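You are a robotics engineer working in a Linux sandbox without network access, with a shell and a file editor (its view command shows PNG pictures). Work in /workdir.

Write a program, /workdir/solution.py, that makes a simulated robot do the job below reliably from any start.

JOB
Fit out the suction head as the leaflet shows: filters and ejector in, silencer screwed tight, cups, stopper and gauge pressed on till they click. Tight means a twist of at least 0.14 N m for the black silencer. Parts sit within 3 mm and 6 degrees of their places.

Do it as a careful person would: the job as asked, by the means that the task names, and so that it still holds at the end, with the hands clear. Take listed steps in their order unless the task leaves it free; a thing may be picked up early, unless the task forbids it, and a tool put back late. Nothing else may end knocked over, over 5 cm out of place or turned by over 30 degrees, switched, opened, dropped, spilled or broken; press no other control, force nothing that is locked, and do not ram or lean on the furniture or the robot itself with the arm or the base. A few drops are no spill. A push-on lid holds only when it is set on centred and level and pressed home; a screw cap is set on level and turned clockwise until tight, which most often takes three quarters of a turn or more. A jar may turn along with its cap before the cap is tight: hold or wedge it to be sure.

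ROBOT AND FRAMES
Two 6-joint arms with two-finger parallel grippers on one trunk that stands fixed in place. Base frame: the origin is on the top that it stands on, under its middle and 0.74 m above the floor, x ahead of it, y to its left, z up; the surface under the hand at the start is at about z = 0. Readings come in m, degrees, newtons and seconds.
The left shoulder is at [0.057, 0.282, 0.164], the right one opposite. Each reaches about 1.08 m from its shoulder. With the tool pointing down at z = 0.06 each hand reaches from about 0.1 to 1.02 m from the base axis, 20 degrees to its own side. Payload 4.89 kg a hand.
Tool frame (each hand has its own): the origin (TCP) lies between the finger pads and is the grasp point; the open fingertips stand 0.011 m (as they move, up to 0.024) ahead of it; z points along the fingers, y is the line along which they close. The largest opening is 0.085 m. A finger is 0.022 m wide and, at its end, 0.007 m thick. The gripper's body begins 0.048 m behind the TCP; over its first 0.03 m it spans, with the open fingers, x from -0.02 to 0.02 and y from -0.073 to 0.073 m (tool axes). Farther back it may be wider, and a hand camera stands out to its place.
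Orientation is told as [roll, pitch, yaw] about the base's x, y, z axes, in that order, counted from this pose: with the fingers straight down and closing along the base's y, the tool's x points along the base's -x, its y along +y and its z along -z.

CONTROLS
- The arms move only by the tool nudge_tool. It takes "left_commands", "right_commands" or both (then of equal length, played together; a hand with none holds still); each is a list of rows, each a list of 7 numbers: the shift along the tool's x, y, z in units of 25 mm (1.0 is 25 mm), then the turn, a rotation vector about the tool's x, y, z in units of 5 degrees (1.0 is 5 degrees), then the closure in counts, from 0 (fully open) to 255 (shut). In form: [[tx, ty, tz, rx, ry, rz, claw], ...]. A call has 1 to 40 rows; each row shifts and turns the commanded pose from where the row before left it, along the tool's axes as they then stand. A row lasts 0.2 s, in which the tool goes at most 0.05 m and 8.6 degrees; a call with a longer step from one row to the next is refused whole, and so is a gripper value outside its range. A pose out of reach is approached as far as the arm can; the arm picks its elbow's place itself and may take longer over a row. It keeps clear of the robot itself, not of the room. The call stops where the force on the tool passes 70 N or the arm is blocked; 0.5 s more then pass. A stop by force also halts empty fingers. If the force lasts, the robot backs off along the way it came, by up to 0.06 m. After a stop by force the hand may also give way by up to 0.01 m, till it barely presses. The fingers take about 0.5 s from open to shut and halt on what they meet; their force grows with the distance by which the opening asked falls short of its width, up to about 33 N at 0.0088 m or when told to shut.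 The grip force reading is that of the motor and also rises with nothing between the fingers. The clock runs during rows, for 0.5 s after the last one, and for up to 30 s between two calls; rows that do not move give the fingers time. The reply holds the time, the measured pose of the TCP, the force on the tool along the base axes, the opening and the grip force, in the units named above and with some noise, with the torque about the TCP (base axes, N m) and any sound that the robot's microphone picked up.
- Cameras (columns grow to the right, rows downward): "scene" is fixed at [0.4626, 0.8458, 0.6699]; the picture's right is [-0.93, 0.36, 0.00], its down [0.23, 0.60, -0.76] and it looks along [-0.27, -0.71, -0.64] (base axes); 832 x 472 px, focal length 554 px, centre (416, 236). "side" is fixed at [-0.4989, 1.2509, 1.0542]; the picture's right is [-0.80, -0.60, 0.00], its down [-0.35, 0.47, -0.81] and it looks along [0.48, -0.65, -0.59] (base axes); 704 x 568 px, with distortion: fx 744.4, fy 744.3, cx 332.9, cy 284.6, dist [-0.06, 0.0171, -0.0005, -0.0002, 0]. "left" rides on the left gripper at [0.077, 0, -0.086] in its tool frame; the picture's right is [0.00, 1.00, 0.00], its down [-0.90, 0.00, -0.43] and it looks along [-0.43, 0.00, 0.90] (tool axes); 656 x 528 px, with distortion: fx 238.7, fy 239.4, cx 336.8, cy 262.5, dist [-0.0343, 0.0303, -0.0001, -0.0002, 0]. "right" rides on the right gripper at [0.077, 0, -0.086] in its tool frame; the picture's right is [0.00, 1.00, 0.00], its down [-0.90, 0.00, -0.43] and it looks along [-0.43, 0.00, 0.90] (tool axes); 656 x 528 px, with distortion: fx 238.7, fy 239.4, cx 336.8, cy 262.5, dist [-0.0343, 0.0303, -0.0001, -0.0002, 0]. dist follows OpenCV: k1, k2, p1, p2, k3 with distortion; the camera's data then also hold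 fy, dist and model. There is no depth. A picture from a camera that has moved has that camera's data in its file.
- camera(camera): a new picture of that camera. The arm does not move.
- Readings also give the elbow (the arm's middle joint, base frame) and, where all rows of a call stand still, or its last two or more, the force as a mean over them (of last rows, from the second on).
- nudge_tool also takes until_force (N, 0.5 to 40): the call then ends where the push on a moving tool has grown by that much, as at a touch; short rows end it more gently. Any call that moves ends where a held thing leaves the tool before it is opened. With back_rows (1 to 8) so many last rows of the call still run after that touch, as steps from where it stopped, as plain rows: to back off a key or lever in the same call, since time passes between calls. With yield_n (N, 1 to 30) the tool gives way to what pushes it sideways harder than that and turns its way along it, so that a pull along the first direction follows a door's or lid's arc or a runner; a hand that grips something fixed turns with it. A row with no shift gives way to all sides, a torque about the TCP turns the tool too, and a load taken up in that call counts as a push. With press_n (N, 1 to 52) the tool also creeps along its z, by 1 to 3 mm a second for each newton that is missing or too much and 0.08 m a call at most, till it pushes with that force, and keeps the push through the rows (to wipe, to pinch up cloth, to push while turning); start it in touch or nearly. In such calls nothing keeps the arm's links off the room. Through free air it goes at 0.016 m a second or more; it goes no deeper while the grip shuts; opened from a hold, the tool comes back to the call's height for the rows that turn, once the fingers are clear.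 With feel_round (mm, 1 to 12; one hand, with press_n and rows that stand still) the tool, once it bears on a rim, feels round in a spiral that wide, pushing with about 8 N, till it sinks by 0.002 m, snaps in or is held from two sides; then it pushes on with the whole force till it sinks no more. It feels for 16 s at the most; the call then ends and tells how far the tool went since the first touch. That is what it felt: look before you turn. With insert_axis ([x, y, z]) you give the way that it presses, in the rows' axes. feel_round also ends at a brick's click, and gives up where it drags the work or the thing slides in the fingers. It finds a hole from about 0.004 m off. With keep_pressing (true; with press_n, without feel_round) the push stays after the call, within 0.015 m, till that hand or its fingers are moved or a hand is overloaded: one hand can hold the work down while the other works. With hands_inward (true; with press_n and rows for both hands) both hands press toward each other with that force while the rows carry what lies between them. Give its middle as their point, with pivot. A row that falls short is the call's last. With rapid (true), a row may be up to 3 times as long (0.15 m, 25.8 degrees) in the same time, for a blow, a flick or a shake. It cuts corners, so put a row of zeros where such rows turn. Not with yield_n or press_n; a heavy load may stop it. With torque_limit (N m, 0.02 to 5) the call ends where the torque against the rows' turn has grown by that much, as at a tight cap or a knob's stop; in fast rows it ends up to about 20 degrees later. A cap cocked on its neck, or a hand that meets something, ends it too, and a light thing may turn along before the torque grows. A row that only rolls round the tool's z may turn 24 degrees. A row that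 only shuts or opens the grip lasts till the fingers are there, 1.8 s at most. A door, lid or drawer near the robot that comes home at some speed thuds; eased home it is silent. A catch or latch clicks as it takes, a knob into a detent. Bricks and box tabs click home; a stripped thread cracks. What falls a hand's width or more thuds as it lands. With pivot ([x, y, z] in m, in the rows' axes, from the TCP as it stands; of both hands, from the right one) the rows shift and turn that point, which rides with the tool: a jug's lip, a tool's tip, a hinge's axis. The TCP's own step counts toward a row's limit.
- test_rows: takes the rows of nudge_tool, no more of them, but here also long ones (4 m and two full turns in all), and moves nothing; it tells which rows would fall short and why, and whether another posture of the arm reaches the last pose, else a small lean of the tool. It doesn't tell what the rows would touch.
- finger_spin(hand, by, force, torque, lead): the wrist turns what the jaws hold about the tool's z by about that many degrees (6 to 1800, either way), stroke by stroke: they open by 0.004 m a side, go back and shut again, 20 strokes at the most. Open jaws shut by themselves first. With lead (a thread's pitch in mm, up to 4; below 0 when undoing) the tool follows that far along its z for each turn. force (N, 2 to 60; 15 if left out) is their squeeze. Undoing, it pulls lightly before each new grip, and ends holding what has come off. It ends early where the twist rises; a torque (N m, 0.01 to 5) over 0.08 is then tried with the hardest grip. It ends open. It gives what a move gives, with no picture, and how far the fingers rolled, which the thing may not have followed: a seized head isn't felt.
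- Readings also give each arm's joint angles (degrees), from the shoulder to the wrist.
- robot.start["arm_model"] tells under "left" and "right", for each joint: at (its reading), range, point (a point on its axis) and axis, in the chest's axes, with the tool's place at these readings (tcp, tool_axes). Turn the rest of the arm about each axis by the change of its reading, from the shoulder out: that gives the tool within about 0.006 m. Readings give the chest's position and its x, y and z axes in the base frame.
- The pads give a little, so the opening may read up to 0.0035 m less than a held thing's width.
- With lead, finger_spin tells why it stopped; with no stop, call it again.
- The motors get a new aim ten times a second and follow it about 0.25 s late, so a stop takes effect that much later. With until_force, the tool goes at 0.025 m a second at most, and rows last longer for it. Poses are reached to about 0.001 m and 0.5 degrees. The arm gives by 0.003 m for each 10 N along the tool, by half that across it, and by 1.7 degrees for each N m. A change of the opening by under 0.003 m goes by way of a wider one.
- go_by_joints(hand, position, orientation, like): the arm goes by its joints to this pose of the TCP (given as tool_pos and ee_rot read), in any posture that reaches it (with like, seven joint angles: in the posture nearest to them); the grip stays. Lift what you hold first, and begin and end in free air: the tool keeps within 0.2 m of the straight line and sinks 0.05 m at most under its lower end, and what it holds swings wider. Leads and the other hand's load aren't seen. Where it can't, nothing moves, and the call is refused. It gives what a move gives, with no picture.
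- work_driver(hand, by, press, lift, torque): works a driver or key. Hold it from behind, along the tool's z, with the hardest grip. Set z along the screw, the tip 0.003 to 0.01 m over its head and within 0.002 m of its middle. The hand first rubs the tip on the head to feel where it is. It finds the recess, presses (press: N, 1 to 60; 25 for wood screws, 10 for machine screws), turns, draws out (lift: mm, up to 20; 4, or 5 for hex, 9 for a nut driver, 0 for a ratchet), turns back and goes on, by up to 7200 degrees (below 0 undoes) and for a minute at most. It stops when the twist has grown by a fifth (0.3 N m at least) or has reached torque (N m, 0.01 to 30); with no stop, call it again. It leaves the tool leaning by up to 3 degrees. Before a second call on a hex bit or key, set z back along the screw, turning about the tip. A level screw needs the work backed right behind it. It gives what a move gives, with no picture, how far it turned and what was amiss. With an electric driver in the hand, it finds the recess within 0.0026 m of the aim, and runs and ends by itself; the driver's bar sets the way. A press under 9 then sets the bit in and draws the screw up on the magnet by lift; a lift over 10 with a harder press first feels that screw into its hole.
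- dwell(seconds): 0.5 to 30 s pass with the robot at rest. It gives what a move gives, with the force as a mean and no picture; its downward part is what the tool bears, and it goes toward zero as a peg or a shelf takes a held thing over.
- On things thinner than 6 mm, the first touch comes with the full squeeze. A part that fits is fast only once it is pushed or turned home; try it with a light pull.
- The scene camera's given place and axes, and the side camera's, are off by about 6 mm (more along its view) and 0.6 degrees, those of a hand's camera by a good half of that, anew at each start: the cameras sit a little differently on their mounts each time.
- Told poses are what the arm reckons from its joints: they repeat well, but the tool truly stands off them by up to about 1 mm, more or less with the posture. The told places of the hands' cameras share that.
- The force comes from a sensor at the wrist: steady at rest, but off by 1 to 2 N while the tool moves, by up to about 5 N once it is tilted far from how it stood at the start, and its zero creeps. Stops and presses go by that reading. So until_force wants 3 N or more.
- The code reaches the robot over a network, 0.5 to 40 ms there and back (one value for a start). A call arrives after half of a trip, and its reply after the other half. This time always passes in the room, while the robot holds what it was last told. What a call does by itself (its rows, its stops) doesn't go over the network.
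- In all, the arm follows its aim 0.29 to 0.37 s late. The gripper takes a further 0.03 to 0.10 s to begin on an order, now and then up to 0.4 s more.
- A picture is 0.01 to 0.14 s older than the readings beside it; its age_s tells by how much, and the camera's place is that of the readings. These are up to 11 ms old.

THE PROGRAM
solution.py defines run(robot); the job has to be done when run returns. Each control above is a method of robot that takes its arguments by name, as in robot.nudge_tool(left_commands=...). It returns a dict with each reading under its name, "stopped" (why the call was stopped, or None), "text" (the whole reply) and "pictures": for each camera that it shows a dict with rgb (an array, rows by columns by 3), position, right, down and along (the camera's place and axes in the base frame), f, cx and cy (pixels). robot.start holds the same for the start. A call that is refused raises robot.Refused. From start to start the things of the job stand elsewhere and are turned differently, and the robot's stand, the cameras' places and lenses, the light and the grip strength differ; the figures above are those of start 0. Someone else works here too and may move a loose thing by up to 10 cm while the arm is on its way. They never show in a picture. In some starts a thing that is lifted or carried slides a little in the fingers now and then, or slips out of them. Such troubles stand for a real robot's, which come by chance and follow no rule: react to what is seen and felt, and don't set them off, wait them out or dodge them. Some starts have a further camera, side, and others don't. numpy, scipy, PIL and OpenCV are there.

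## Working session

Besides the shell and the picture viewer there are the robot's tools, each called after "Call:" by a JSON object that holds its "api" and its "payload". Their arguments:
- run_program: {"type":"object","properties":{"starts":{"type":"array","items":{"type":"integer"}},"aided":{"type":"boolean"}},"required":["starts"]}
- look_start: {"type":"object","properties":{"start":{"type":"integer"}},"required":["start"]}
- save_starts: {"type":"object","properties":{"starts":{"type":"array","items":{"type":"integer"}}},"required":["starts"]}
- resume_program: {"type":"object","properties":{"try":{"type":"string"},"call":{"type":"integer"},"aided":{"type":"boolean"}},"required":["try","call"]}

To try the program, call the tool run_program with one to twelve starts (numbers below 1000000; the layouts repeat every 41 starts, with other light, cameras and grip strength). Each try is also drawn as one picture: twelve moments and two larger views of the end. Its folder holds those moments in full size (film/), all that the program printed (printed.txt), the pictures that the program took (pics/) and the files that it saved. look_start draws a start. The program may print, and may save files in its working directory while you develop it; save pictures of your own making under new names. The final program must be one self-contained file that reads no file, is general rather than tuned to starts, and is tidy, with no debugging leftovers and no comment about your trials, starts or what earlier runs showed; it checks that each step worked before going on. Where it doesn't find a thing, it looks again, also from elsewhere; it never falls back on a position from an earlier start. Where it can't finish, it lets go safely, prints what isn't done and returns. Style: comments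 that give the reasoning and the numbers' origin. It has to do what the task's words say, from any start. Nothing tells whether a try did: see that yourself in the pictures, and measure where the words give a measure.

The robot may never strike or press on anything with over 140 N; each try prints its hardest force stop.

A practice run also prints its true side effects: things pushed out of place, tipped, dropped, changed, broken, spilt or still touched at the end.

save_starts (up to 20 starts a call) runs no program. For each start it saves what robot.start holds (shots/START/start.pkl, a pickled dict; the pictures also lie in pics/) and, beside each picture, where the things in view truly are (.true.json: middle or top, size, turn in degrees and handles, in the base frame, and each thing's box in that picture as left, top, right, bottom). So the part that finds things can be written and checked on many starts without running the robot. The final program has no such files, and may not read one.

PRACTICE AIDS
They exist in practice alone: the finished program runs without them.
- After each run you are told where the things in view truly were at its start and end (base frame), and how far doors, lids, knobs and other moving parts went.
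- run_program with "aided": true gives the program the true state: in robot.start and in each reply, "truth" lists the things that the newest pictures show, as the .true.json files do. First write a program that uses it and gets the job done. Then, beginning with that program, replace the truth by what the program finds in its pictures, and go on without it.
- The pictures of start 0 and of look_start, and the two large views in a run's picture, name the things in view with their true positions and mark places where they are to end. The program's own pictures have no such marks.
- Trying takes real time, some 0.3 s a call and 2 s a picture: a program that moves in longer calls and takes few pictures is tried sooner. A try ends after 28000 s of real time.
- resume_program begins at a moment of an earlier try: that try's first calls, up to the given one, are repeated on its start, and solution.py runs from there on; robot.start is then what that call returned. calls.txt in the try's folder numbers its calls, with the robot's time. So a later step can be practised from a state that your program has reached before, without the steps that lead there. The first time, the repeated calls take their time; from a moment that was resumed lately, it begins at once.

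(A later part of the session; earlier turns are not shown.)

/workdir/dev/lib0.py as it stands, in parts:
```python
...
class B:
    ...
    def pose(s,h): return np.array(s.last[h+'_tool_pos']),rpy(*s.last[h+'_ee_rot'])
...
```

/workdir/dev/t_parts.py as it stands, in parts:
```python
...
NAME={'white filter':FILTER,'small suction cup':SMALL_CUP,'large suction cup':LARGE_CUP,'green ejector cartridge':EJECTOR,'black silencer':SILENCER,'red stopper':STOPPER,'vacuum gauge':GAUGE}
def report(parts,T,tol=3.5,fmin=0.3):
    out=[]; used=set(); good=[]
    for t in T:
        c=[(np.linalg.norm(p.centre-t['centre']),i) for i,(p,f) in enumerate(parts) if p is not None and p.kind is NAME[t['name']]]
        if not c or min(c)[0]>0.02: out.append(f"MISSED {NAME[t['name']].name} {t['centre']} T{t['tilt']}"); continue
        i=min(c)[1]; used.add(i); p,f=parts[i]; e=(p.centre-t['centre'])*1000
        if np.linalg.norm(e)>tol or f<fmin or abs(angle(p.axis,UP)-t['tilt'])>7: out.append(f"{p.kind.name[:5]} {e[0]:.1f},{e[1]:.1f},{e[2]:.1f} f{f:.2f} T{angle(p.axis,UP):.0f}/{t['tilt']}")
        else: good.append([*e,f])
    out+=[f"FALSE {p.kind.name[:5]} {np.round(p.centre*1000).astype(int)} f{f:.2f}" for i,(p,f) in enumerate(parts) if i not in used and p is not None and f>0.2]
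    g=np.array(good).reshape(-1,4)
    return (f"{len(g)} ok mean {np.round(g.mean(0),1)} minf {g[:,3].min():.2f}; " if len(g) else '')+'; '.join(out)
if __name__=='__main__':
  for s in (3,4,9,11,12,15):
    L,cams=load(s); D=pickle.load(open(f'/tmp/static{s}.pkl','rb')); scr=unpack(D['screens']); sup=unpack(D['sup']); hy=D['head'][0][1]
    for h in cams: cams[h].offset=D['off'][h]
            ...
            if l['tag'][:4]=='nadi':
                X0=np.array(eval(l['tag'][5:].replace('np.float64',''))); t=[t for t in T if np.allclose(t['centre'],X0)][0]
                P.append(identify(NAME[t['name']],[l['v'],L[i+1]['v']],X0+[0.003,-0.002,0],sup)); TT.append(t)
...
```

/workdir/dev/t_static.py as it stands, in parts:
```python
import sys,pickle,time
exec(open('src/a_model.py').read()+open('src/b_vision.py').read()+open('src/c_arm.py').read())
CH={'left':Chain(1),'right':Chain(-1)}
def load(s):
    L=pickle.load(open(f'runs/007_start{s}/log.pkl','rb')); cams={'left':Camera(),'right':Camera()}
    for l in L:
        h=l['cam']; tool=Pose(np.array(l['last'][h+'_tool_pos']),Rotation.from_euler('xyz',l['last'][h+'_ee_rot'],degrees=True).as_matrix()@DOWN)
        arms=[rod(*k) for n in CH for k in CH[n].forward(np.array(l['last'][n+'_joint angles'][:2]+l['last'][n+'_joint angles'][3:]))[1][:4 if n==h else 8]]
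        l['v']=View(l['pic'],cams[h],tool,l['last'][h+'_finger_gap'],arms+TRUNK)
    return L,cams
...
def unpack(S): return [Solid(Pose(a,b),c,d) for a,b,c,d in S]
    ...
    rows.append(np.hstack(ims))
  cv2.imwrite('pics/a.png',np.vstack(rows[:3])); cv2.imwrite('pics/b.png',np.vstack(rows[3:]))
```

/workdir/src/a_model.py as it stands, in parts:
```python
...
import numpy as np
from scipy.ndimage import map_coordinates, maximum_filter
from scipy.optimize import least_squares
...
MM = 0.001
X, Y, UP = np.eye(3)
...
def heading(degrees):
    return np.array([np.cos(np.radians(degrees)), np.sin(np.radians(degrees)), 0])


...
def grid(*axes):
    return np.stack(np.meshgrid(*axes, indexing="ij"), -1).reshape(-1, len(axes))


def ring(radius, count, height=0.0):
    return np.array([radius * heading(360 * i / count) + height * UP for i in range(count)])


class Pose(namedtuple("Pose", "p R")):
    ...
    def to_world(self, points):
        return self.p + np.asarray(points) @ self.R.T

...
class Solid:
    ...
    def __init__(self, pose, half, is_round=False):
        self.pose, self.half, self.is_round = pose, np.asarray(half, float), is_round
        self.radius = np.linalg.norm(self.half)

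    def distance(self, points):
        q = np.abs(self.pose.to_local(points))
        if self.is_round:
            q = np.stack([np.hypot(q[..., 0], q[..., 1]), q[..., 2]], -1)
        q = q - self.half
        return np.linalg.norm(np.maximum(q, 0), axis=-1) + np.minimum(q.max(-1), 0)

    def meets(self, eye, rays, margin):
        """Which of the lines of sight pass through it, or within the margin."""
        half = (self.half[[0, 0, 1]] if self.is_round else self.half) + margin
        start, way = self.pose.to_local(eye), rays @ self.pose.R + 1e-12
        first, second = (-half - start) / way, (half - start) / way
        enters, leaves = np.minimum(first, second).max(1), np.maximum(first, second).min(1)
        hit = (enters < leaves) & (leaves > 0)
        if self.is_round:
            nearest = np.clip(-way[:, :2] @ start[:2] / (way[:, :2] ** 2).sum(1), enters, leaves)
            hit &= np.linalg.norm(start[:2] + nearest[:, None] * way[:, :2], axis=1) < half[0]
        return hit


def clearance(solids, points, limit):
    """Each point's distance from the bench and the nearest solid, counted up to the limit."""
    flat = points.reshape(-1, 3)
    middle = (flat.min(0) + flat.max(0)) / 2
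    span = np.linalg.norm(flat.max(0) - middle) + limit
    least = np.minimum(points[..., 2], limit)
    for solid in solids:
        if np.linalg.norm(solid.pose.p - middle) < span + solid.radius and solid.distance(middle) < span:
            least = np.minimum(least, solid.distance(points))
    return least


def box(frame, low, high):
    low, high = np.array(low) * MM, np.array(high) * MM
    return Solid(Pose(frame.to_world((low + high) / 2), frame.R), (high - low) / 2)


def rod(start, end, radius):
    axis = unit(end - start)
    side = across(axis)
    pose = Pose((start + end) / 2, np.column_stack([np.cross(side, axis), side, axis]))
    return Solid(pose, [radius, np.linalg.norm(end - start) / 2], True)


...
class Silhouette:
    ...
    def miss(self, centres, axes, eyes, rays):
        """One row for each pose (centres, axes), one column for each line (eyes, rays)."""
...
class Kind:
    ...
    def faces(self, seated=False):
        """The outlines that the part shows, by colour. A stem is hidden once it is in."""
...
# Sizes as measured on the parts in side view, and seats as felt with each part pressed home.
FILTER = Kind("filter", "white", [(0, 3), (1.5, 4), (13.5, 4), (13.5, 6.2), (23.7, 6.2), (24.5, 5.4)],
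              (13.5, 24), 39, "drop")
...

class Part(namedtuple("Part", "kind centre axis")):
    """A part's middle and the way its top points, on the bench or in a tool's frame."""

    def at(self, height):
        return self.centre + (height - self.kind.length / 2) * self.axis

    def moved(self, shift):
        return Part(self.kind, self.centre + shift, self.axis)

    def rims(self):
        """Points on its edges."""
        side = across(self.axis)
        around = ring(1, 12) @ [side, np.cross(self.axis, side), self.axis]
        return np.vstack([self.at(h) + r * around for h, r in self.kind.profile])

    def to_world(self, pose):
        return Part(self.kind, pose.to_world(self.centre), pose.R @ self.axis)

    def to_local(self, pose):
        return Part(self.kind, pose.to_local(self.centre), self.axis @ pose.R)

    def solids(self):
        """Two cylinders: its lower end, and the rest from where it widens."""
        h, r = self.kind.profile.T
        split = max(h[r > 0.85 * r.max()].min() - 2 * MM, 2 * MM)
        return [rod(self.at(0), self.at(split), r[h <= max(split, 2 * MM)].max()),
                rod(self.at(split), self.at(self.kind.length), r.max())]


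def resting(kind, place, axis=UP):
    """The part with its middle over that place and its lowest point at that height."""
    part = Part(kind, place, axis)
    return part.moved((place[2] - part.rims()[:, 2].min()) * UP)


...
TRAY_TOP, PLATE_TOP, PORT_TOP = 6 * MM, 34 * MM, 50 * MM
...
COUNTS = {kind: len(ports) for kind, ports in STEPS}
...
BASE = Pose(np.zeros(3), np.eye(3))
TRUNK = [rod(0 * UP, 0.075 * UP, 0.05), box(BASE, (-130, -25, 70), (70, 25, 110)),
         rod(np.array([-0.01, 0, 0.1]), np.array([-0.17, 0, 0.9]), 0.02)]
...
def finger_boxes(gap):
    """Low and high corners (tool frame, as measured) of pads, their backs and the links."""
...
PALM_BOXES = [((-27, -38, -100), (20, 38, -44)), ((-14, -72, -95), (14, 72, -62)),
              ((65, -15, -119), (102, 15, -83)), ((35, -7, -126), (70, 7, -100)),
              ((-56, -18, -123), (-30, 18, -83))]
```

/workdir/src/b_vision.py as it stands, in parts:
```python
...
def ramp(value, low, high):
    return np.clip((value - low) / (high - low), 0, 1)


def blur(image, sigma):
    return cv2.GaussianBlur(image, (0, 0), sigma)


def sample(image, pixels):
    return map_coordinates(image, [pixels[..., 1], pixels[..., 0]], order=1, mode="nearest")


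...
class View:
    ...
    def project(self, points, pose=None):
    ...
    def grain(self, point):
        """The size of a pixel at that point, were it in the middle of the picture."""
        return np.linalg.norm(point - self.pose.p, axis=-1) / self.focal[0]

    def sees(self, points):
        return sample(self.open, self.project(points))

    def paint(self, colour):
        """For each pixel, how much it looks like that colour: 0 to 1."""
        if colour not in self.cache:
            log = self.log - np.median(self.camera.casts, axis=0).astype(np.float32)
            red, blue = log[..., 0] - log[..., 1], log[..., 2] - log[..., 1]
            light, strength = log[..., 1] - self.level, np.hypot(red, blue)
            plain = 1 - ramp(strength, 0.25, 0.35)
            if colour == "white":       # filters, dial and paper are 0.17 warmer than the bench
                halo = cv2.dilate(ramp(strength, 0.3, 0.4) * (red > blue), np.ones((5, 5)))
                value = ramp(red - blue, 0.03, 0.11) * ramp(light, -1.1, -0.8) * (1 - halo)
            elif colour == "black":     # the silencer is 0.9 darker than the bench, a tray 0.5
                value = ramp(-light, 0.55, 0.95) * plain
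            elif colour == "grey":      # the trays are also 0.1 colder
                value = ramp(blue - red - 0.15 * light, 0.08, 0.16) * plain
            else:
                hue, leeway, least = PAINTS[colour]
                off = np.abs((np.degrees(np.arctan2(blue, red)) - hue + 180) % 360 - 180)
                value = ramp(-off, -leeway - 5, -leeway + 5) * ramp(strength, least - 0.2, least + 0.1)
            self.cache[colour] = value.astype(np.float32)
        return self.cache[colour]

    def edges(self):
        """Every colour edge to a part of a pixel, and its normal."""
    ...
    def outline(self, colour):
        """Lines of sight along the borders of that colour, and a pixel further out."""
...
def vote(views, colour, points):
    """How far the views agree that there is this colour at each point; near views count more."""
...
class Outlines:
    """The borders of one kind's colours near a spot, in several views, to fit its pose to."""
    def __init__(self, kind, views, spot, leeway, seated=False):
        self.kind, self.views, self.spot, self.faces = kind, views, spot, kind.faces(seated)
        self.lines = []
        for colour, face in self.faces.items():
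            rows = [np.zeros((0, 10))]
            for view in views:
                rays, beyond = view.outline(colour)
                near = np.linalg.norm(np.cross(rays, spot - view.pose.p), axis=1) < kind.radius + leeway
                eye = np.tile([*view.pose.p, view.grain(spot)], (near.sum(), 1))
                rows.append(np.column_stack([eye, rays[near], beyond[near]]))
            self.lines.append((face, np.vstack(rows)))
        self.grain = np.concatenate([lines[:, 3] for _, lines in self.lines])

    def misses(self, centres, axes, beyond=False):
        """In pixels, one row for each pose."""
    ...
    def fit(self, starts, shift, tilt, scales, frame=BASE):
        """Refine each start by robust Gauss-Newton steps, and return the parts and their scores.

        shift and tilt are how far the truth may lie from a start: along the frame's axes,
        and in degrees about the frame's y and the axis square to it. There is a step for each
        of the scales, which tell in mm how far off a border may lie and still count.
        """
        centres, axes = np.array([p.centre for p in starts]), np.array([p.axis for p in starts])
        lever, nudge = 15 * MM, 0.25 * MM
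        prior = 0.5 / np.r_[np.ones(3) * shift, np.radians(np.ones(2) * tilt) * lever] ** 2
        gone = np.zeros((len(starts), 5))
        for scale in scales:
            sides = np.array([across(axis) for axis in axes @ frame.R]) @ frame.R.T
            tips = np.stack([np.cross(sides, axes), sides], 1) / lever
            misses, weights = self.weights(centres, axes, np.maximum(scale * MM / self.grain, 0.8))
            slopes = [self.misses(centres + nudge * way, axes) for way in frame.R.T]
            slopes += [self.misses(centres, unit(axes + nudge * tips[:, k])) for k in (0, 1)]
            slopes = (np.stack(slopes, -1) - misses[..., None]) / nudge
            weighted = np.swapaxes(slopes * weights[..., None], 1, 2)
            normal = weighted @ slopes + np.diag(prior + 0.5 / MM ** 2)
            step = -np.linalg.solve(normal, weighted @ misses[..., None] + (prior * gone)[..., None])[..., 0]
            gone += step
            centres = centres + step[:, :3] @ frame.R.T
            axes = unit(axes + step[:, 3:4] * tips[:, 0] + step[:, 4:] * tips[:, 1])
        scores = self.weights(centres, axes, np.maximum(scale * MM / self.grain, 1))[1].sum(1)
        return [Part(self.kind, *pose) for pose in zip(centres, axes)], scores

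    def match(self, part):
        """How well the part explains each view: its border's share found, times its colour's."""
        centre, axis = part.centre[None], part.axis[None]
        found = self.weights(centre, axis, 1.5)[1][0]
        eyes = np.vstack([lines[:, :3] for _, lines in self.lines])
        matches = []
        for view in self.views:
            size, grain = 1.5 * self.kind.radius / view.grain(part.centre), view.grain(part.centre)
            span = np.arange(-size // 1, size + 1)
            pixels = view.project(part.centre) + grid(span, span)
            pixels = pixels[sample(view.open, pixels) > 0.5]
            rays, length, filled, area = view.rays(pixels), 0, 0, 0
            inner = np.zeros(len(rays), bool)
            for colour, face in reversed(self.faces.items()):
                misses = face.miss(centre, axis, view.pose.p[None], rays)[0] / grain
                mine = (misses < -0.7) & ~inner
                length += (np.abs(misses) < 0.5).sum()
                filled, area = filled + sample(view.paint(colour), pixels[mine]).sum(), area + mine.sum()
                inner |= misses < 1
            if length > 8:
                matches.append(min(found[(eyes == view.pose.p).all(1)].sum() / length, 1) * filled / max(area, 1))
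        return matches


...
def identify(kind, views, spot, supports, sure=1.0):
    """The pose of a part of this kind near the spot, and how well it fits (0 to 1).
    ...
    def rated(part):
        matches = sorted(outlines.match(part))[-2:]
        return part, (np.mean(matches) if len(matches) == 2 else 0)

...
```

```bash
cd /workdir; export OMP_NUM_THREADS=1; cat > dev/show.py <<'E'
def crop(v,parts,centre,colours,size=240,span=0.03,seated=False):
    "picture round centre with the outline points (red) and each part's silhouette"
    c=v.project(centre); r=span/v.grain(centre); k=size/(2*r)
    M=np.array([[k,0,size/2-k*c[0]],[0,k,size/2-k*c[1]]])
    im=cv2.warpAffine(np.clip(v.rgb[...,::-1]*(130/np.exp(v.level)),0,255).astype(np.uint8),M,(size,size),flags=cv2.INTER_CUBIC)
    px=(grid(np.arange(size),np.arange(size))[:,::-1]-M[:,2])/k; rays=v.rays(px)
    for p,col in zip(parts,[(0,255,0),(255,255,0),(255,0,255)]):
        if p is None: continue
        for face in p.kind.faces(seated).values():
            m=(face.miss(p.centre[None],p.axis[None],v.pose.p[None],rays)[0]<0).reshape(size,size).astype(np.uint8)
            im[(m-cv2.erode(m,np.ones((2,2))))>0]=col
    for colour in colours:
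        rays,_=v.outline(colour)
        for q in v.project(v.pose.p+rays)*k+M[:,2]:
            if 0<=q[0]<size and 0<=q[1]<size: cv2.circle(im,tuple(q.astype(int)),1,(0,0,255),-1)
    return im
def sheet(ims,n,path):
    ims=ims+[np.zeros_like(ims[0])]*(-len(ims)%n)
    cv2.imwrite(path,np.vstack([np.hstack(ims[i:i+n]) for i in range(0,len(ims),n)]))
E
cat > /tmp/t.py <<'E'
exec(open('dev/t_parts.py').read().split("if __name__=='__main__':\n  for s")[0]); exec(open('dev/show.py').read())
ims=[]
for s in (3,4,9,11,12,15):
    L,cams=load(s); D=pickle.load(open(f'/tmp/static{s}.pkl','rb')); scr=unpack(D['screens']); sup=unpack(D['sup'])
    for h in cams: cams[h].offset=D['off'][h]
    T=list({(t['name'],tuple(t['centre'])):t for l in L for t in l['truth'] if t['name'] in NAME}.values())
    for i,l in enumerate(L):
        if l['tag'][:4]=='nadi':
            X0=np.array(eval(l['tag'][5:].replace('np.float64',''))); t=[t for t in T if np.allclose(t['centre'],X0)][0]
            if NAME[t['name']] is not FILTER: continue
            V=[l['v'],L[i+1]['v']]
            for v in V: v.aim(scr)
            p,f=identify(FILTER,V,X0,sup); q,g=identify(FILTER,V,X0,sup,-1)
            ims+=[crop(v,[p,q if t['tilt']<5 else None],X0,['white'],span=0.022) for v in V]
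sheet(ims,8,'pics/a.png')
E
python /tmp/t.py
```

```text
(no output)
```

View /workdir/pics/a.png

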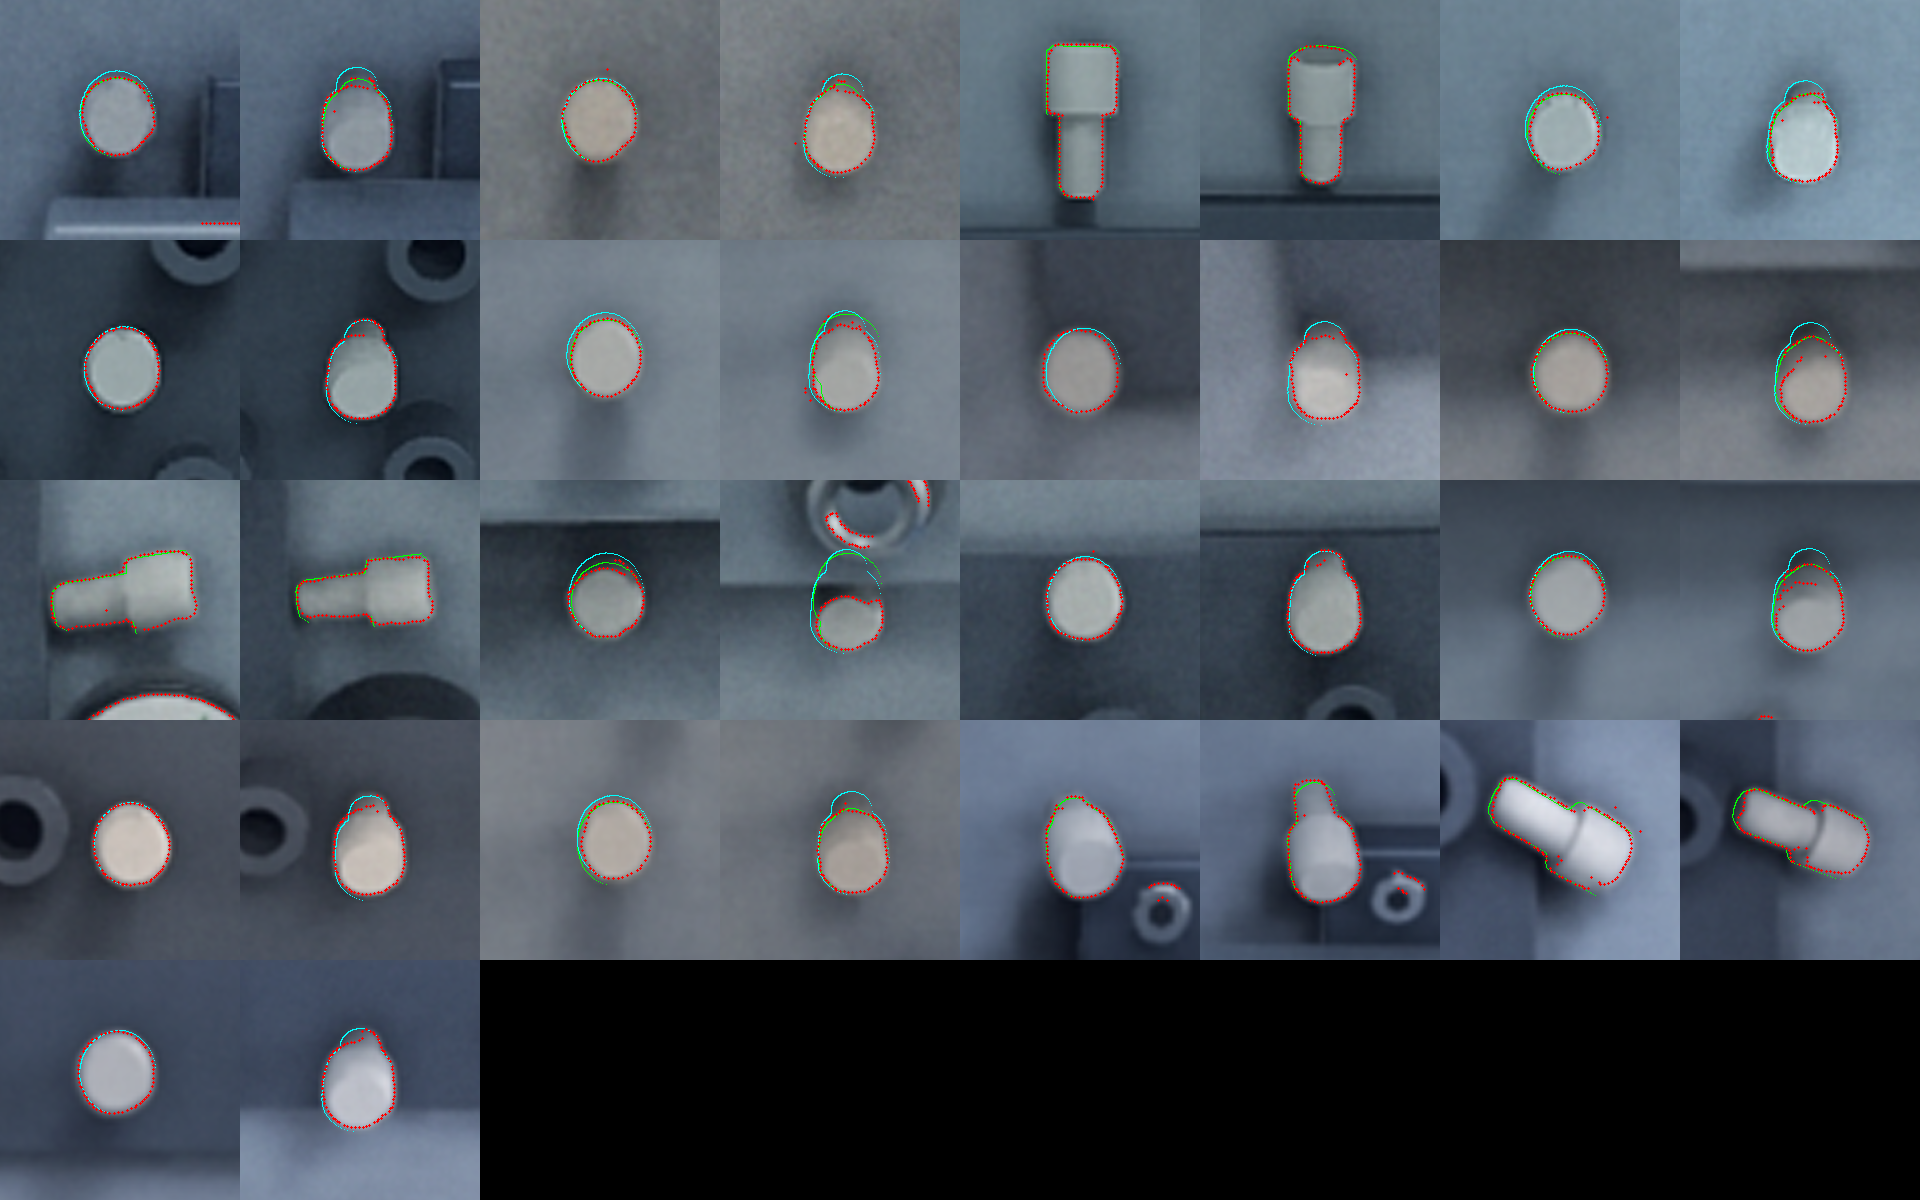

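```bash
cd /workdir; export OMP_NUM_THREADS=1; df -h /workdir /tmp | cat; python - <<'E'
a=open('src/a_model.py').read()
a=a.replace('''class Part(namedtuple("Part", "kind centre axis")):
    """A part's middle and the way its top points, on the bench or in a tool's frame."""
''','''class Part(namedtuple("Part", "kind centre axis fit", defaults=[0.0])):
    """A part's middle and the way its top points, on the bench or in a tool's frame.

    fit tells how well that matched the pictures, from 0 to 1.
    """
''')
a=a.replace('''        return Part(self.kind, self.centre + shift, self.axis)
''','''        return self._replace(centre=self.centre + shift)
''')
a=a.replace('''        self.radius = np.linalg.norm(self.half)
''','''        self.corner = self.half[[0, 0, 1]] if is_round else self.half
        self.extent = np.abs(pose.R) @ self.corner      # its half sizes along the base's axes
''')
a=a.replace('''        half = (self.half[[0, 0, 1]] if self.is_round else self.half) + margin
''','''        half = self.corner + margin
''')
i=a.index('    flat = points.reshape(-1, 3)'); j=a.index('    return least\n')
a=a[:i]+'''    flat = points.reshape(-1, 3)
    low, high = flat.min(0) - limit, flat.max(0) + limit
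    least = np.minimum(points[..., 2], limit)
    for solid in solids:
        if (np.abs(solid.pose.p - (low + high) / 2) < solid.extent + (high - low) / 2).all():
            least = np.minimum(least, solid.distance(points))
'''+a[j:]
a=a.replace('box(BASE, (-130, -25, 70), (70, 25, 110))','box(BASE, (-130, -25, 0), (70, 25, 110))')
a=a.replace('''         ((-56, -18, -123), (-30, 18, -83))]
''','''         ((-56, -18, -123), (-30, 18, -83))]


def edge_points(boxes, spacing):
    """Points along the boxes' edges. All obstacles are too thick to pass between those."""
    points = []
    for low, high in boxes:
        counts = np.ceil(np.subtract(high, low) / spacing).astype(int) + 1
        lattice = grid(*map(np.linspace, low, high, counts))
        points.append(lattice[((lattice == low) | (lattice == high)).sum(1) >= 2])
    return np.vstack(points) * MM


def finger_points(gap):
    boxes = finger_boxes(gap)
    return np.vstack([edge_points(boxes[0::4] + boxes[1::4], 6), edge_points(boxes[2::4] + boxes[3::4], 14)])


PALM = edge_points(PALM_BOXES, 20)
''')
open('src/a_model.py','w').write(a)

b=open('src/b_vision.py').read()
i=b.index('    def match(self')
b=b[:i]+'''    def rated(self, part):
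        """The part with its fit: the share of its border found, times that of its colour.

        That is taken over the two best views, as it may be hidden in others.
        """
        centre, axis = part.centre[None], part.axis[None]
        found = self.weights(centre, axis, 1.5)[1] @ self.source
        fits = []
        for view, border_found in zip(self.views, found[0]):
            grain = view.grain(part.centre)
            span = np.arange(-1.5 * self.kind.radius // grain, 1.5 * self.kind.radius / grain + 1)
            pixels = view.project(part.centre) + grid(span, span)
            pixels = pixels[sample(view.open, pixels) > 0.5]
            rays, length, filled, area = view.rays(pixels), 0, 0, 0
            inner = np.zeros(len(rays), bool)
            for colour, face in reversed(self.faces.items()):
                misses = face.miss(centre, axis, view.pose.p[None], rays)[0] / grain
                mine = (misses < -0.7) & ~inner
                length += (np.abs(misses) < 0.5).sum()
                filled, area = filled + sample(view.paint(colour), pixels[mine]).sum(), area + mine.sum()
                inner |= misses < 1
            fits.append(min(border_found / max(length, 12), 1) * filled / max(area, 1))
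        return part._replace(fit=np.mean(np.sqrt(sorted(fits)[-2:])) ** 2)


COARSE, FINE = np.geomspace(4, 1, 7), np.geomspace(1.5, 0.4, 8)
HUNCH = 0.05        # the fit given to a spot of colour that is worth a closer look


def identify(kind, views, spot, supports, sure=1.0):
    """The pose of a part of this kind near the spot.

    Most parts stand, so that is tried first, and taken at once if it fits better than sure.
    """
    outlines = Outlines(kind, views, spot, 10 * MM)
    if len(outlines.grain) < 10:
        return resting(kind, spot * [1, 1, 0])

    def borne(parts):
        """Nothing floats or is sunk into what bears it, beyond the cameras' error."""
        gaps = np.array([clearance(supports, part.rims(), 0.01).min() for part in parts])
        return 1 - 0.5 * ramp(np.abs(gaps), 2 * MM, 5 * MM)

    levels = [z for z in (0, TRAY_TOP, PLATE_TOP)
              if z == 0 or any(solid.distance(np.r_[spot[:2], z - MM]) < kind.radius for solid in supports)]
    starts = [resting(kind, np.r_[spot[:2], z]) for z in levels]
    standing, scores = outlines.fit(starts, np.array([20, 20, 0.3]) * MM, 0.01, np.r_[COARSE, FINE])
    scores *= borne(standing)
    best, bar = outlines.rated(standing[scores.argmax()]._replace(axis=UP)), scores.max()
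    if best.fit > sure:
        return best

    axes = [UP, -UP] + [heading(h) * np.sin(t) + UP * np.cos(t) for t in np.radians([45, 90])
                        for h in range(0, 360, 30)]
    level = levels[-1] if spot[2] > PLATE_TOP else 0
    parts, scores = outlines.fit([resting(kind, np.r_[spot[:2], level], axis) for axis in axes], 20 * MM, 60, COARSE)
    parts = [parts[i] for i in np.argsort(-scores * borne(parts))[:4]]
    # The two ends of a part look much alike, so each pose is also tried end for end.
    parts, scores = outlines.fit(parts + [part._replace(axis=-part.axis) for part in parts], 20 * MM, 60, FINE)
    # With three more freedoms to take up errors, another pose has to fit clearly better:
    # the more so where it is as steep as a standing part, and looks like one from above.
    scores *= borne(parts) * [0.85 - 0.2 * ramp(abs(part.axis[2]), 0.8, 0.95) for part in parts]
    return outlines.rated(parts[scores.argmax()]) if scores.max() > bar else best


def find_parts(views, kinds, supports, low, high, known, sure):
    """The parts of these kinds between two corners of the bench, the best fitting first."""
    xs, ys = np.arange(low[0], high[0], 2 * MM), np.arange(low[1], high[1], 2 * MM)
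    points = grid(np.array([7, 14, 22, 30, 42, 54]) * MM, xs, ys)[:, [1, 2, 0]].reshape(6, len(xs), -1, 3)
    found = []
    for colour in ("blue", "orange", "green", "red", "black", "white"):
        alike = [kind for kind in kinds if colour in kind.faces()]
        if not alike:
            continue
        # A part's middle shows in its colour from all sides, and so does only that point.
        width = min(kind.width for kind in alike)
        scores = np.array([blur(vote(views, colour, layer), width / 8 / MM) for layer in points])
        peaks = (scores == maximum_filter(scores, (11, 7, 7))) & (scores > 0.25)
        tries = 3 + sum(COUNTS[kind] for kind in alike)
        for spot in points[peaks][np.argsort(-scores[peaks])]:
            if tries and not any(part.contains(spot) for part in known + [p for p in found if p.fit > 0.5]):
                near = sorted(views, key=lambda view: view.grain(spot) + 1 - view.sees(spot[None])[0])[:4]
                found += [identify(kind, near, spot, supports, sure) for kind in alike]
                tries -= 1
    parts = []
    for part in sorted(found, key=lambda part: -part.fit):
        rivals = [other for other in parts if other.kind is part.kind or other.fit > part.fit + 0.3]
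        if not any(other.contains(part.centre) for other in known + rivals):
            parts.append(part._replace(fit=max(part.fit, HUNCH)))
    return parts
'''
b=b.replace('''        self.lines = []
        for colour, face in self.faces.items():
            rows = [np.zeros((0, 10))]
            for view in views:
''','''        self.lines, sources = [], []
        for colour, face in self.faces.items():
            rows = []
            for number, view in enumerate(views):
''').replace('''                rows.append(np.column_stack([eye, rays[near], beyond[near]]))
''','''                rows.append(np.column_stack([eye, rays[near], beyond[near]]))
                sources += [number] * near.sum()
''').replace('''        self.grain = np.concatenate([lines[:, 3] for _, lines in self.lines])
''','''        self.grain = np.concatenate([lines[:, 3] for _, lines in self.lines])
        self.source = np.eye(len(views))[sources]       # which view each line comes from
''').replace('''        scores = self.weights(centres, axes, np.maximum(scale * MM / self.grain, 1))[1].sum(1)
''','''        # The roots favour a pose that suits all views over one that suits only one of them.
        weights = self.weights(centres, axes, np.maximum(scale * MM / self.grain, 1))[1]
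        scores = np.sqrt(weights @ self.source).sum(1) ** 2
''')
open('src/b_vision.py','w').write(b)
a=open('src/a_model.py').read()
a=a.replace('''                rod(self.at(split), self.at(self.kind.length), r.max())]
''','''                rod(self.at(split), self.at(self.kind.length), r.max())]

    def contains(self, point):
        return (np.linalg.norm(point - self.centre) < self.kind.radius + 2 * MM
                and any(solid.distance(point) < 2 * MM for solid in self.solids()))
''')
a=a.replace('(13.5, 6.2), (23.7, 6.2), (24.5, 5.4)]','(13.5, 6), (23.7, 6), (24.5, 5.2)]')
open('src/a_model.py','w').write(a)
t=open('dev/t_parts.py').read()
t=t.replace("    out=[]; used","    parts=[(p,p.fit) for p in parts]; out=[]; used")
open('dev/t_parts.py','w').write(t)
E
python dev/t_parts.py near > /tmp/n.txt & python dev/t_parts.py survey; wait; cat /tmp/n.txt; grep -h -o '"[^"]*"' /dev/null; python - <<'E'
import pickle
L=pickle.load(open('/workdir/runs/006_start0/log.pkl','rb'))
for l in L:
    if l['tag'] in('held',): print(l['last']['right_finger_gap'],l['last']['right_grip_force'],end=' | ')
print([k for k in L[3]['last']])
E
grep -i "heard" runs/006_start0/printed.txt | cut -c1-420 | head -4
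```

```text
Filesystem      Size  Used Avail Use% Mounted on
/dev/vda        252G  2.1G   80G   3% /
/dev/vda        252G  2.1G   80G   3% /
3 17.9 10 ok mean [-0.8 -1.7 -1.1  0.7] minf 0.42; MISSED filter [0.223, -0.13, 0.012] T0; MISSED filter [0.109, -0.053, 0.012] T0; MISSED filter [0.138, -0.304, 0.012] T0; MISSED filter [0.442, -0.429, 0.012] T0; MISSED filter [0.351, -0.033, 0.012] T0; large -4.1,-3.9,-0.7 f0.82 T0/0; FALSE eject [ 444 -171   15] f0.67; FALSE gauge [422  28  24] f0.64; FALSE eject [ 434 -163   25] f0.60; FALSE filte [ 378 -114   33] f0.42
4 18.1 16 ok mean [-0.5 -0.7 -0.9  0.7] minf 0.35; FALSE gauge [262 349  30] f0.53; FALSE filte [ 213 -360    9] f0.39; FALSE gauge [ 271 -104   19] f0.38; FALSE silen [241 418  35] f0.30; FALSE eject [346 -93  18] f0.29; FALSE silen [258 344  26] f0.24; FALSE silen [ 268 -145   19] f0.23
9 13.3 9 ok mean [-1.4 -1.1 -0.8  0.6] minf 0.34; MISSED filter [0.407, -0.364, 0.018] T0; MISSED filter [0.176, -0.307, 0.012] T0; MISSED filter [0.228, -0.431, 0.012] T0; filte 5.6,0.7,-2.4 f0.58 T38/0; filte 0.9,-0.5,-5.6 f0.79 T0/0; small 2.2,4.9,-6.5 f0.72 T92/86; silen 4.4,-3.0,-5.4 f0.79 T93/90; FALSE filte [ 345 -424   31] f0.38; FALSE silen [ 334 -338   25] f0.37
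11 16.0 15 ok mean [-1.4  0.2 -0.6  0.7] minf 0.39; MISSED filter [0.346, -0.007, 0.012] T0; FALSE gauge [336 242   7] f0.42; FALSE filte [ 406 -150   33] f0.40; FALSE filte [ 413 -176   18] f0.34; FALSE gauge [ 312 -245   22] f0.23; FALSE silen [ 304 -242   20] f0.22; FALSE silen [333 233  18] f0.20
12 16.2 13 ok mean [-1.8  0.8 -0.7  0.7] minf 0.46; MISSED filter [0.243, -0.341, 0.012] T0; MISSED filter [0.21, -0.304, 0.012] T0; gauge -14.8,5.6,3.5 f0.08 T0/47; FALSE silen [ 290 -111   38] f0.31; FALSE filte [ 261 -122   12] f0.26
15 15.5 12 ok mean [-2.4 -1.2 -1.1  0.7] minf 0.39; filte -0.0,-3.7,0.8 f0.59 T41/20; MISSED filter [0.102, -0.206, 0.012] T0; MISSED filter [0.468, -0.195, 0.012] T0; MISSED filter [0.515, -0.263, 0.012] T0; FALSE gauge [414 -25  22] f0.52; FALSE filte [192 -29  30] f0.46
3 2.9 5 ok mean [-0.6 -0.3 -1.1  0.8] minf 0.56; 
4 2.0 10 ok mean [ 0.3  0.2 -1.   0.8] minf 0.59; 
9 1.2 8 ok mean [ 0.3  0.8 -1.   0.7] minf 0.44; 
11 1.5 5 ok mean [-0.9  0.6 -1.1  0.7] minf 0.48; filte -0.3,0.6,-1.7 f0.73 T88/80; filte -1.2,1.1,-0.0 f0.35 T0/0
12 1.5 6 ok mean [-0.8  1.7 -0.4  0.7] minf 0.51; large -1.2,1.5,-2.0 f0.84 T0/0; small -1.0,1.4,-1.8 f0.78 T0/0
15 1.3 6 ok mean [-1.  -0.2 -1.5  0.8] minf 0.52; filte -1.2,-0.4,-2.5 f0.71 T101/105; silen -1.2,-0.2,-2.5 f0.62 T14/14
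0.0125 32.9 | 0.0125 32.5 | 0.0125 32.8 | 0.0107 33.1 | 0.0287 32.8 | 0.0159 32.9 | 0.0397 32.7 | 0.0345 33.5 | ['stopped', 'text', 't', 'left_tool_pos', 'left_ee_rot', 'left_wrist_force', 'left_mean force', 'left_torque', 'left_finger_gap', 'left_grip_force', 'left_joint angles', 'left_elbow', 'right_tool_pos', 'right_ee_rot', 'right_wrist_force', 'right_mean force', 'right_torque', 'right_finger_gap', 'right_grip_force', 'right_joint angles', 'right_elbow', "right joints allow a turn about the tool's z of", 'the right tool went since the first touch', 'chest position', 'chest axes', 'stopped in row 5 (right hand)', 'truth']
211.8 r press 20 {'feel_round': 3} -> [0.2573, -0.0106, 0.0778] [0.8, 0.3, 90.2] F[-0.2, -0.6, 1.5] T[0.12, -0.01, -0.03] gap 0.0159 gf 32.7 [-1.34, -0.85, 8.25] stopped in row 5 (right hand): it sank and bears again, or is held from two sides; the commanded pose is now the measured one {'the right tool went since the first touch': [-0.0028, 0.0016, -0.0127], 'heard': 'snap'}
228.7 r go [ 0.2847 -0.0665  0.07  ] -> [0.2851, -0.0673, 0.0797] [-0.2, 0.1, 89.9] F[-3.7, -1.9, -2.0] T[-0.09, -0.42, 0.03] gap 0.0397 gf 33.1  stopped in row 9 (right hand): the force on the tool changed by as much as was asked; the commanded pose now lies on the row's line, as far along as the tool got {'heard': 'snap'}
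265.4 r press 20 {'feel_round': 3} -> [0.2583, 0.0459, 0.0791] [0.6, -0.1, 0.0] F[-1.6, -0.4, 1.1] T[0.1, 0.1, -0.03] gap 0.0345 gf 32.7 [-1.39, -0.61, 7.74] stopped in row 5 (right hand): it sank and bears again, or is held from two sides; the commanded pose is now the measured one {'the right tool went since the first touch': [-0.0023, 0.0003, -0.0105], 'heard': 'snap'}
```

```bash
cd /workdir; export OMP_NUM_THREADS=1; sed -i 's/(13.5, 6), (23.7, 6), (24.5, 5.2)/(13.5, 6.1), (23.7, 6.1), (24.5, 5.3)/' src/a_model.py; cat > /tmp/t.py <<'E'
exec(open('dev/t_parts.py').read().split("if __name__=='__main__':\n  for s")[0]); exec(open('dev/show.py').read())
ims=[]
for s in (3,9):
    L,cams=load(s); D=pickle.load(open(f'/tmp/static{s}.pkl','rb')); scr=unpack(D['screens']); sup=unpack(D['sup']); hy=D['head'][0][1]
    for h in cams: cams[h].offset=D['off'][h]
    V=[l['v'] for l in L if l['tag'] in('survey','calib')]
    for v in V: v.aim(scr)
    xs,ys=np.arange(0.03,0.66,0.002),np.arange(hy-0.64,hy+0.64,0.002)
    for c in ('white','black'):
        sc=np.array([blur(vote(V,c,grid(xs,ys,[z]).reshape(len(xs),-1,3)),1.5) for z in (0.014,0.022,0.054)])
        ims.append(cv2.resize((sc.transpose(1,2,0)*255).clip(0,255).astype(np.uint8),None,fx=1.5,fy=1.5))
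sheet(ims,2,'pics/a.png')
E
python /tmp/t.py
```

```text
(no output)
```

View /workdir/pics/a.png

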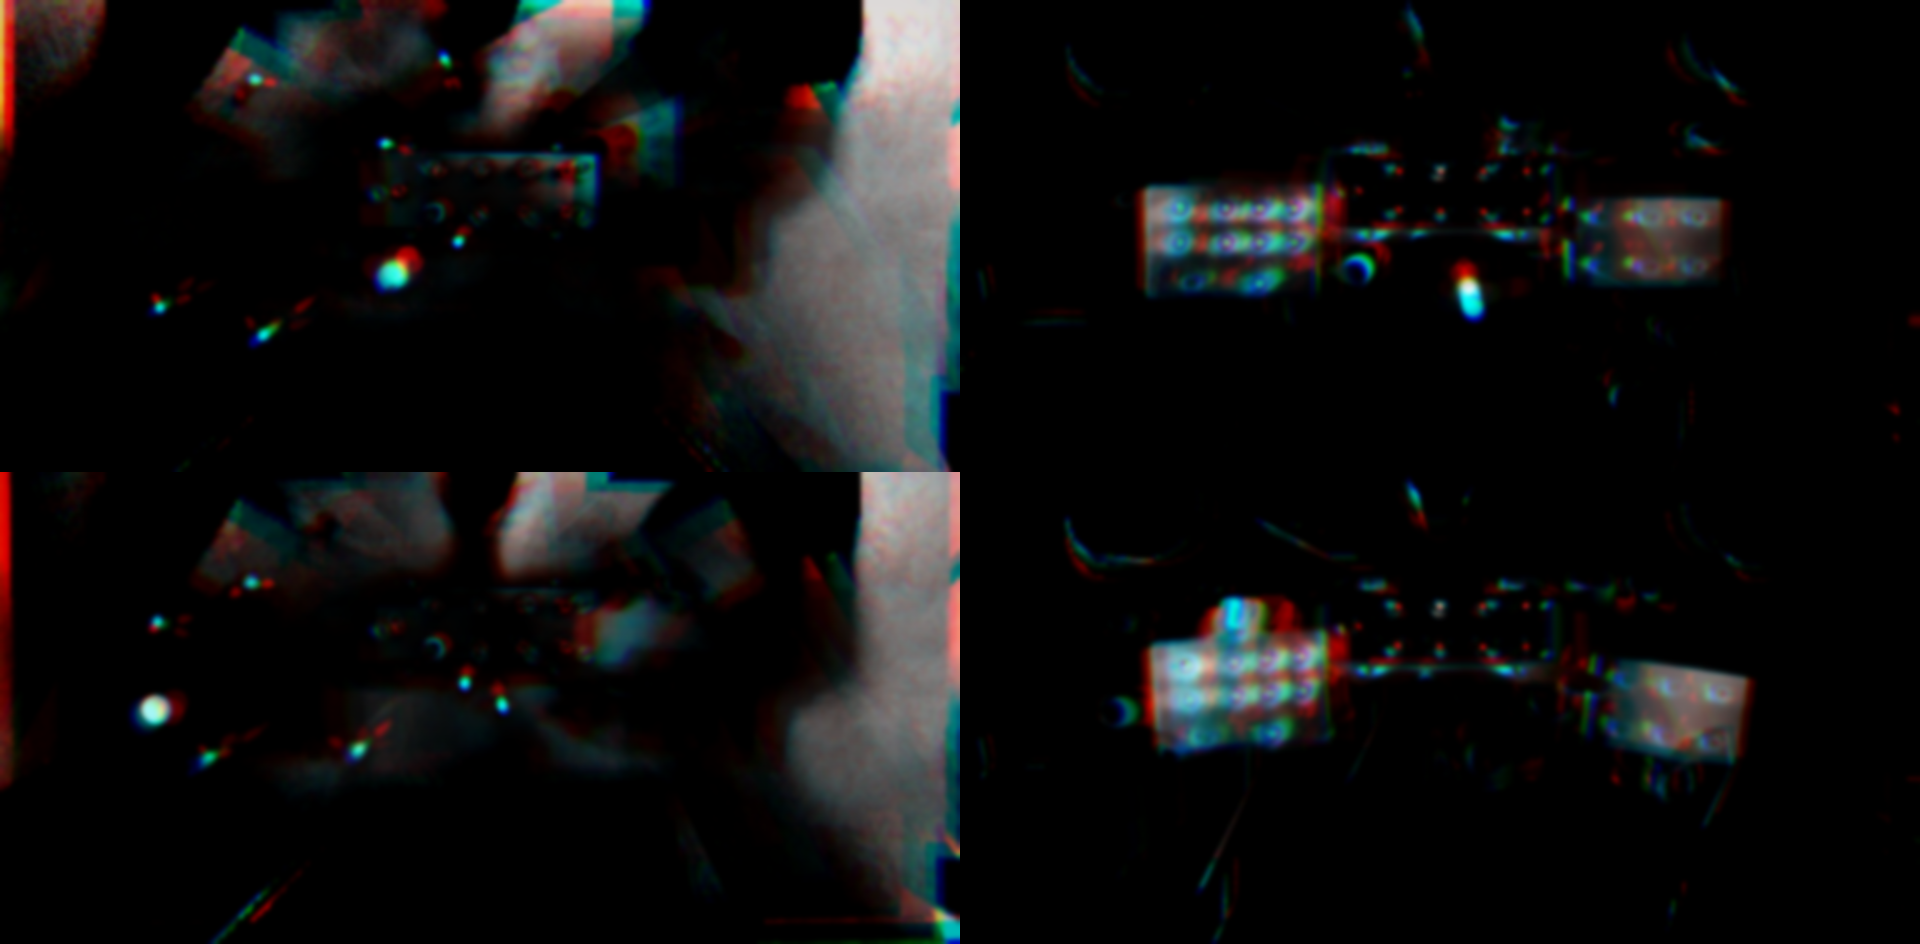

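```bash
cd /workdir; export OMP_NUM_THREADS=1; cat > /tmp/t.py <<'E'
exec(open('dev/t_parts.py').read().split("if __name__=='__main__':\n  for s")[0])
R={}
for s in (3,4,9,11,12,15):
    L,cams=load(s); D=pickle.load(open(f'/tmp/static{s}.pkl','rb')); scr=unpack(D['screens']); sup=unpack(D['sup']); hy=D['head'][0][1]
    for h in cams: cams[h].offset=D['off'][h]
    T=list({(t['name'],tuple(t['centre'])):t for l in L for t in l['truth'] if t['name'] in NAME}.values())
    for l in L:
        v=l['v']; v.aim(scr); log=v.log-np.median(v.camera.casts,0); light=log[...,1]-v.level; warm=log[...,0]-log[...,2]
        def add(k,P):
            P=P[(v.sees(P)>0.9)&(v.grain(P)<0.002)]
            px=v.project(P); R.setdefault(k,[]).extend(zip(sample(light,px),sample(warm,px)))
        for t in T:
            c=np.array(t['centre']); k=NAME[t['name']]
            if t['tilt']<3:
                if k is SILENCER: add('sil top',c+ring(0.007,6,0.019)); add('sil mid',c+ring(0.004,6,-0.005))
                if k is GAUGE: add('dial',c+ring(0.008,6,0.016))
                if k is FILTER: add('filt',c+ring(0.001,3,0.009)); add('round filt',c*[1,1,0]+ring(0.025,3))
        add('tray',sup[0].pose.to_world(grid([-0.07,-0.023,0.027],[-0.09,-0.035,0.018,0.062],[0.003])))
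        add('socket',np.vstack([x.pose.p+ring(0.008,3,0.0105) for x in sup[1:9]]))
        add('bench',grid(np.arange(0.1,0.4,0.05),hy+np.array([-0.6,-0.5,0.45,0.55,0.6]),[0]))
for k,x in R.items(): print(k,len(x),'light',np.round(np.percentile(np.array(x)[:,0],[3,20,50,80,97]),2),'warm',np.round(np.percentile(np.array(x)[:,1],[3,20,50,80,97]),2))
E
python /tmp/t.py
```

```text
filt 1094 light [-0.01  0.17  0.24  0.3   0.46] warm [0.12 0.16 0.18 0.18 0.2 ]
round filt 1180 light [-0.84 -0.5  -0.12  0.01  0.16] warm [-0.14 -0.08 -0.02  0.01  0.05]
sil top 212 light [-1.11 -1.08 -1.   -0.85 -0.59] warm [-0.14 -0.11 -0.09 -0.08 -0.05]
sil mid 261 light [-1.39 -1.28 -1.18 -0.99 -0.75] warm [-0.23 -0.19 -0.16 -0.1  -0.06]
dial 258 light [-0.08  0.21  0.28  0.34  0.5 ] warm [0.1  0.15 0.18 0.2  0.24]
tray 857 light [-0.79 -0.64 -0.57 -0.45 -0.19] warm [-0.16 -0.14 -0.12 -0.11 -0.07]
socket 1720 light [-1.13 -0.74 -0.61 -0.48 -0.21] warm [-0.21 -0.14 -0.12 -0.1  -0.07]
bench 557 light [-0.46 -0.18 -0.03  0.04  0.15] warm [-0.04 -0.02  0.03  0.07  0.09]
```

```bash
cd /workdir; export OMP_NUM_THREADS=1; python - <<'E'
b=open('src/b_vision.py').read()
b=b.replace('''            if colour == "white":       # filters, dial and paper are 0.17 warmer than the bench
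''','''            if colour == "white":       # filters, dial and paper are 0.18 warmer; sunlit bench 0.09
''').replace('ramp(red - blue, 0.03, 0.11)','ramp(red - blue, 0.02, 0.16)')
b=b.replace('''# the silencer is 0.9 darker than the bench, a tray 0.5
                value = ramp(-light, 0.55, 0.95) * plain''','''# the silencer is 1.1 darker than the bench, a tray 0.6
                value = ramp(-light, 0.55, 1.1) * plain''')
b=b.replace('''        peaks = (scores == maximum_filter(scores, (11, 7, 7))) & (scores > 0.25)
''','''        scores -= grey_opening(scores, (1, 23, 23))        # light and shade are wider than any part
        peaks = (scores == maximum_filter(scores, (11, 7, 7))) & (scores > 0.2)
        peaks[peaks] = clearance(supports, points[peaks].reshape(-1, 3), 0.01) > 0 if peaks.any() else []
''')
open('src/b_vision.py','w').write(b)
a=open('src/a_model.py').read()
a=a.replace('import map_coordinates, maximum_filter','import grey_opening, map_coordinates, maximum_filter')
open('src/a_model.py','w').write(a)
E
python dev/t_static.py >/dev/null; python dev/t_parts.py near > /tmp/n.txt & python dev/t_parts.py survey; wait; cat /tmp/n.txt
```

```text
3 19.3 12 ok mean [-1.  -1.8 -0.9  0.7] minf 0.37; filte -0.8,0.6,0.1 f0.22 T0/0; filte 2.3,1.0,-0.0 f0.16 T0/0; filte -5.3,1.9,0.7 f0.26 T40/0; large -4.1,-3.9,-0.7 f0.82 T0/0; FALSE eject [ 444 -171   15] f0.67; FALSE gauge [422  28  24] f0.63; FALSE eject [ 434 -163   25] f0.60
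4 21.1 16 ok mean [-0.5 -0.7 -0.9  0.6] minf 0.27; FALSE filte [ 213 -360   11] f0.42; FALSE gauge [ 271 -104   19] f0.33; FALSE eject [346 -93  18] f0.29; FALSE gauge [224 391  23] f0.23
9 18.0 12 ok mean [-0.3 -0.6 -0.8  0.6] minf 0.30; MISSED filter [0.176, -0.307, 0.012] T0; MISSED filter [0.228, -0.431, 0.012] T0; filte 0.9,-0.5,-5.6 f0.67 T0/0; small 2.2,4.9,-6.5 f0.72 T92/86; FALSE silen [ 220 -293   23] f0.34; FALSE filte [ 351 -426   30] f0.30
11 18.0 15 ok mean [-1.4  0.1 -0.7  0.6] minf 0.34; filte 2.2,1.5,0.6 f0.30 T33/0; FALSE filte [ 402 -153   33] f0.39; FALSE filte [ 410 -176   18] f0.37
12 16.9 13 ok mean [-1.9  0.8 -0.7  0.7] minf 0.39; filte 3.7,0.1,-1.6 f0.67 T35/0; MISSED filter [0.21, -0.304, 0.012] T0; gauge -3.0,-0.1,-1.7 f0.14 T45/47; FALSE filte [269 -93  46] f0.40; FALSE silen [ 291 -113   36] f0.26; FALSE filte [ 262 -122   12] f0.26
15 16.3 15 ok mean [-2.6 -1.  -0.8  0.7] minf 0.39; filte -0.2,-4.1,-0.0 f0.55 T41/20; FALSE gauge [414 -25  22] f0.48
3 3.3 5 ok mean [-0.6 -0.3 -1.1  0.7] minf 0.52; 
4 2.2 9 ok mean [ 0.3  0.2 -0.9  0.7] minf 0.46; filte 0.6,0.2,-2.5 f0.77 T90/90
9 1.3 7 ok mean [ 0.2  0.9 -0.9  0.7] minf 0.47; gauge 0.6,-0.1,-1.3 f0.35 T0/0
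11 1.6 5 ok mean [-0.9  0.6 -1.1  0.7] minf 0.44; filte -0.2,0.6,-1.9 f0.60 T88/80; filte -1.4,1.1,-0.0 f0.30 T0/0
12 1.7 6 ok mean [-0.9  1.7 -0.4  0.6] minf 0.44; large -1.2,1.5,-2.0 f0.84 T0/0; small -1.0,1.4,-1.8 f0.78 T0/0
15 1.5 5 ok mean [-1.2 -0.2 -1.3  0.7] minf 0.49; filte -0.2,0.4,6.1 f0.50 T0/20; filte -1.2,-0.5,-2.6 f0.67 T105/105; silen -1.2,-0.2,-2.5 f0.49 T14/14
```

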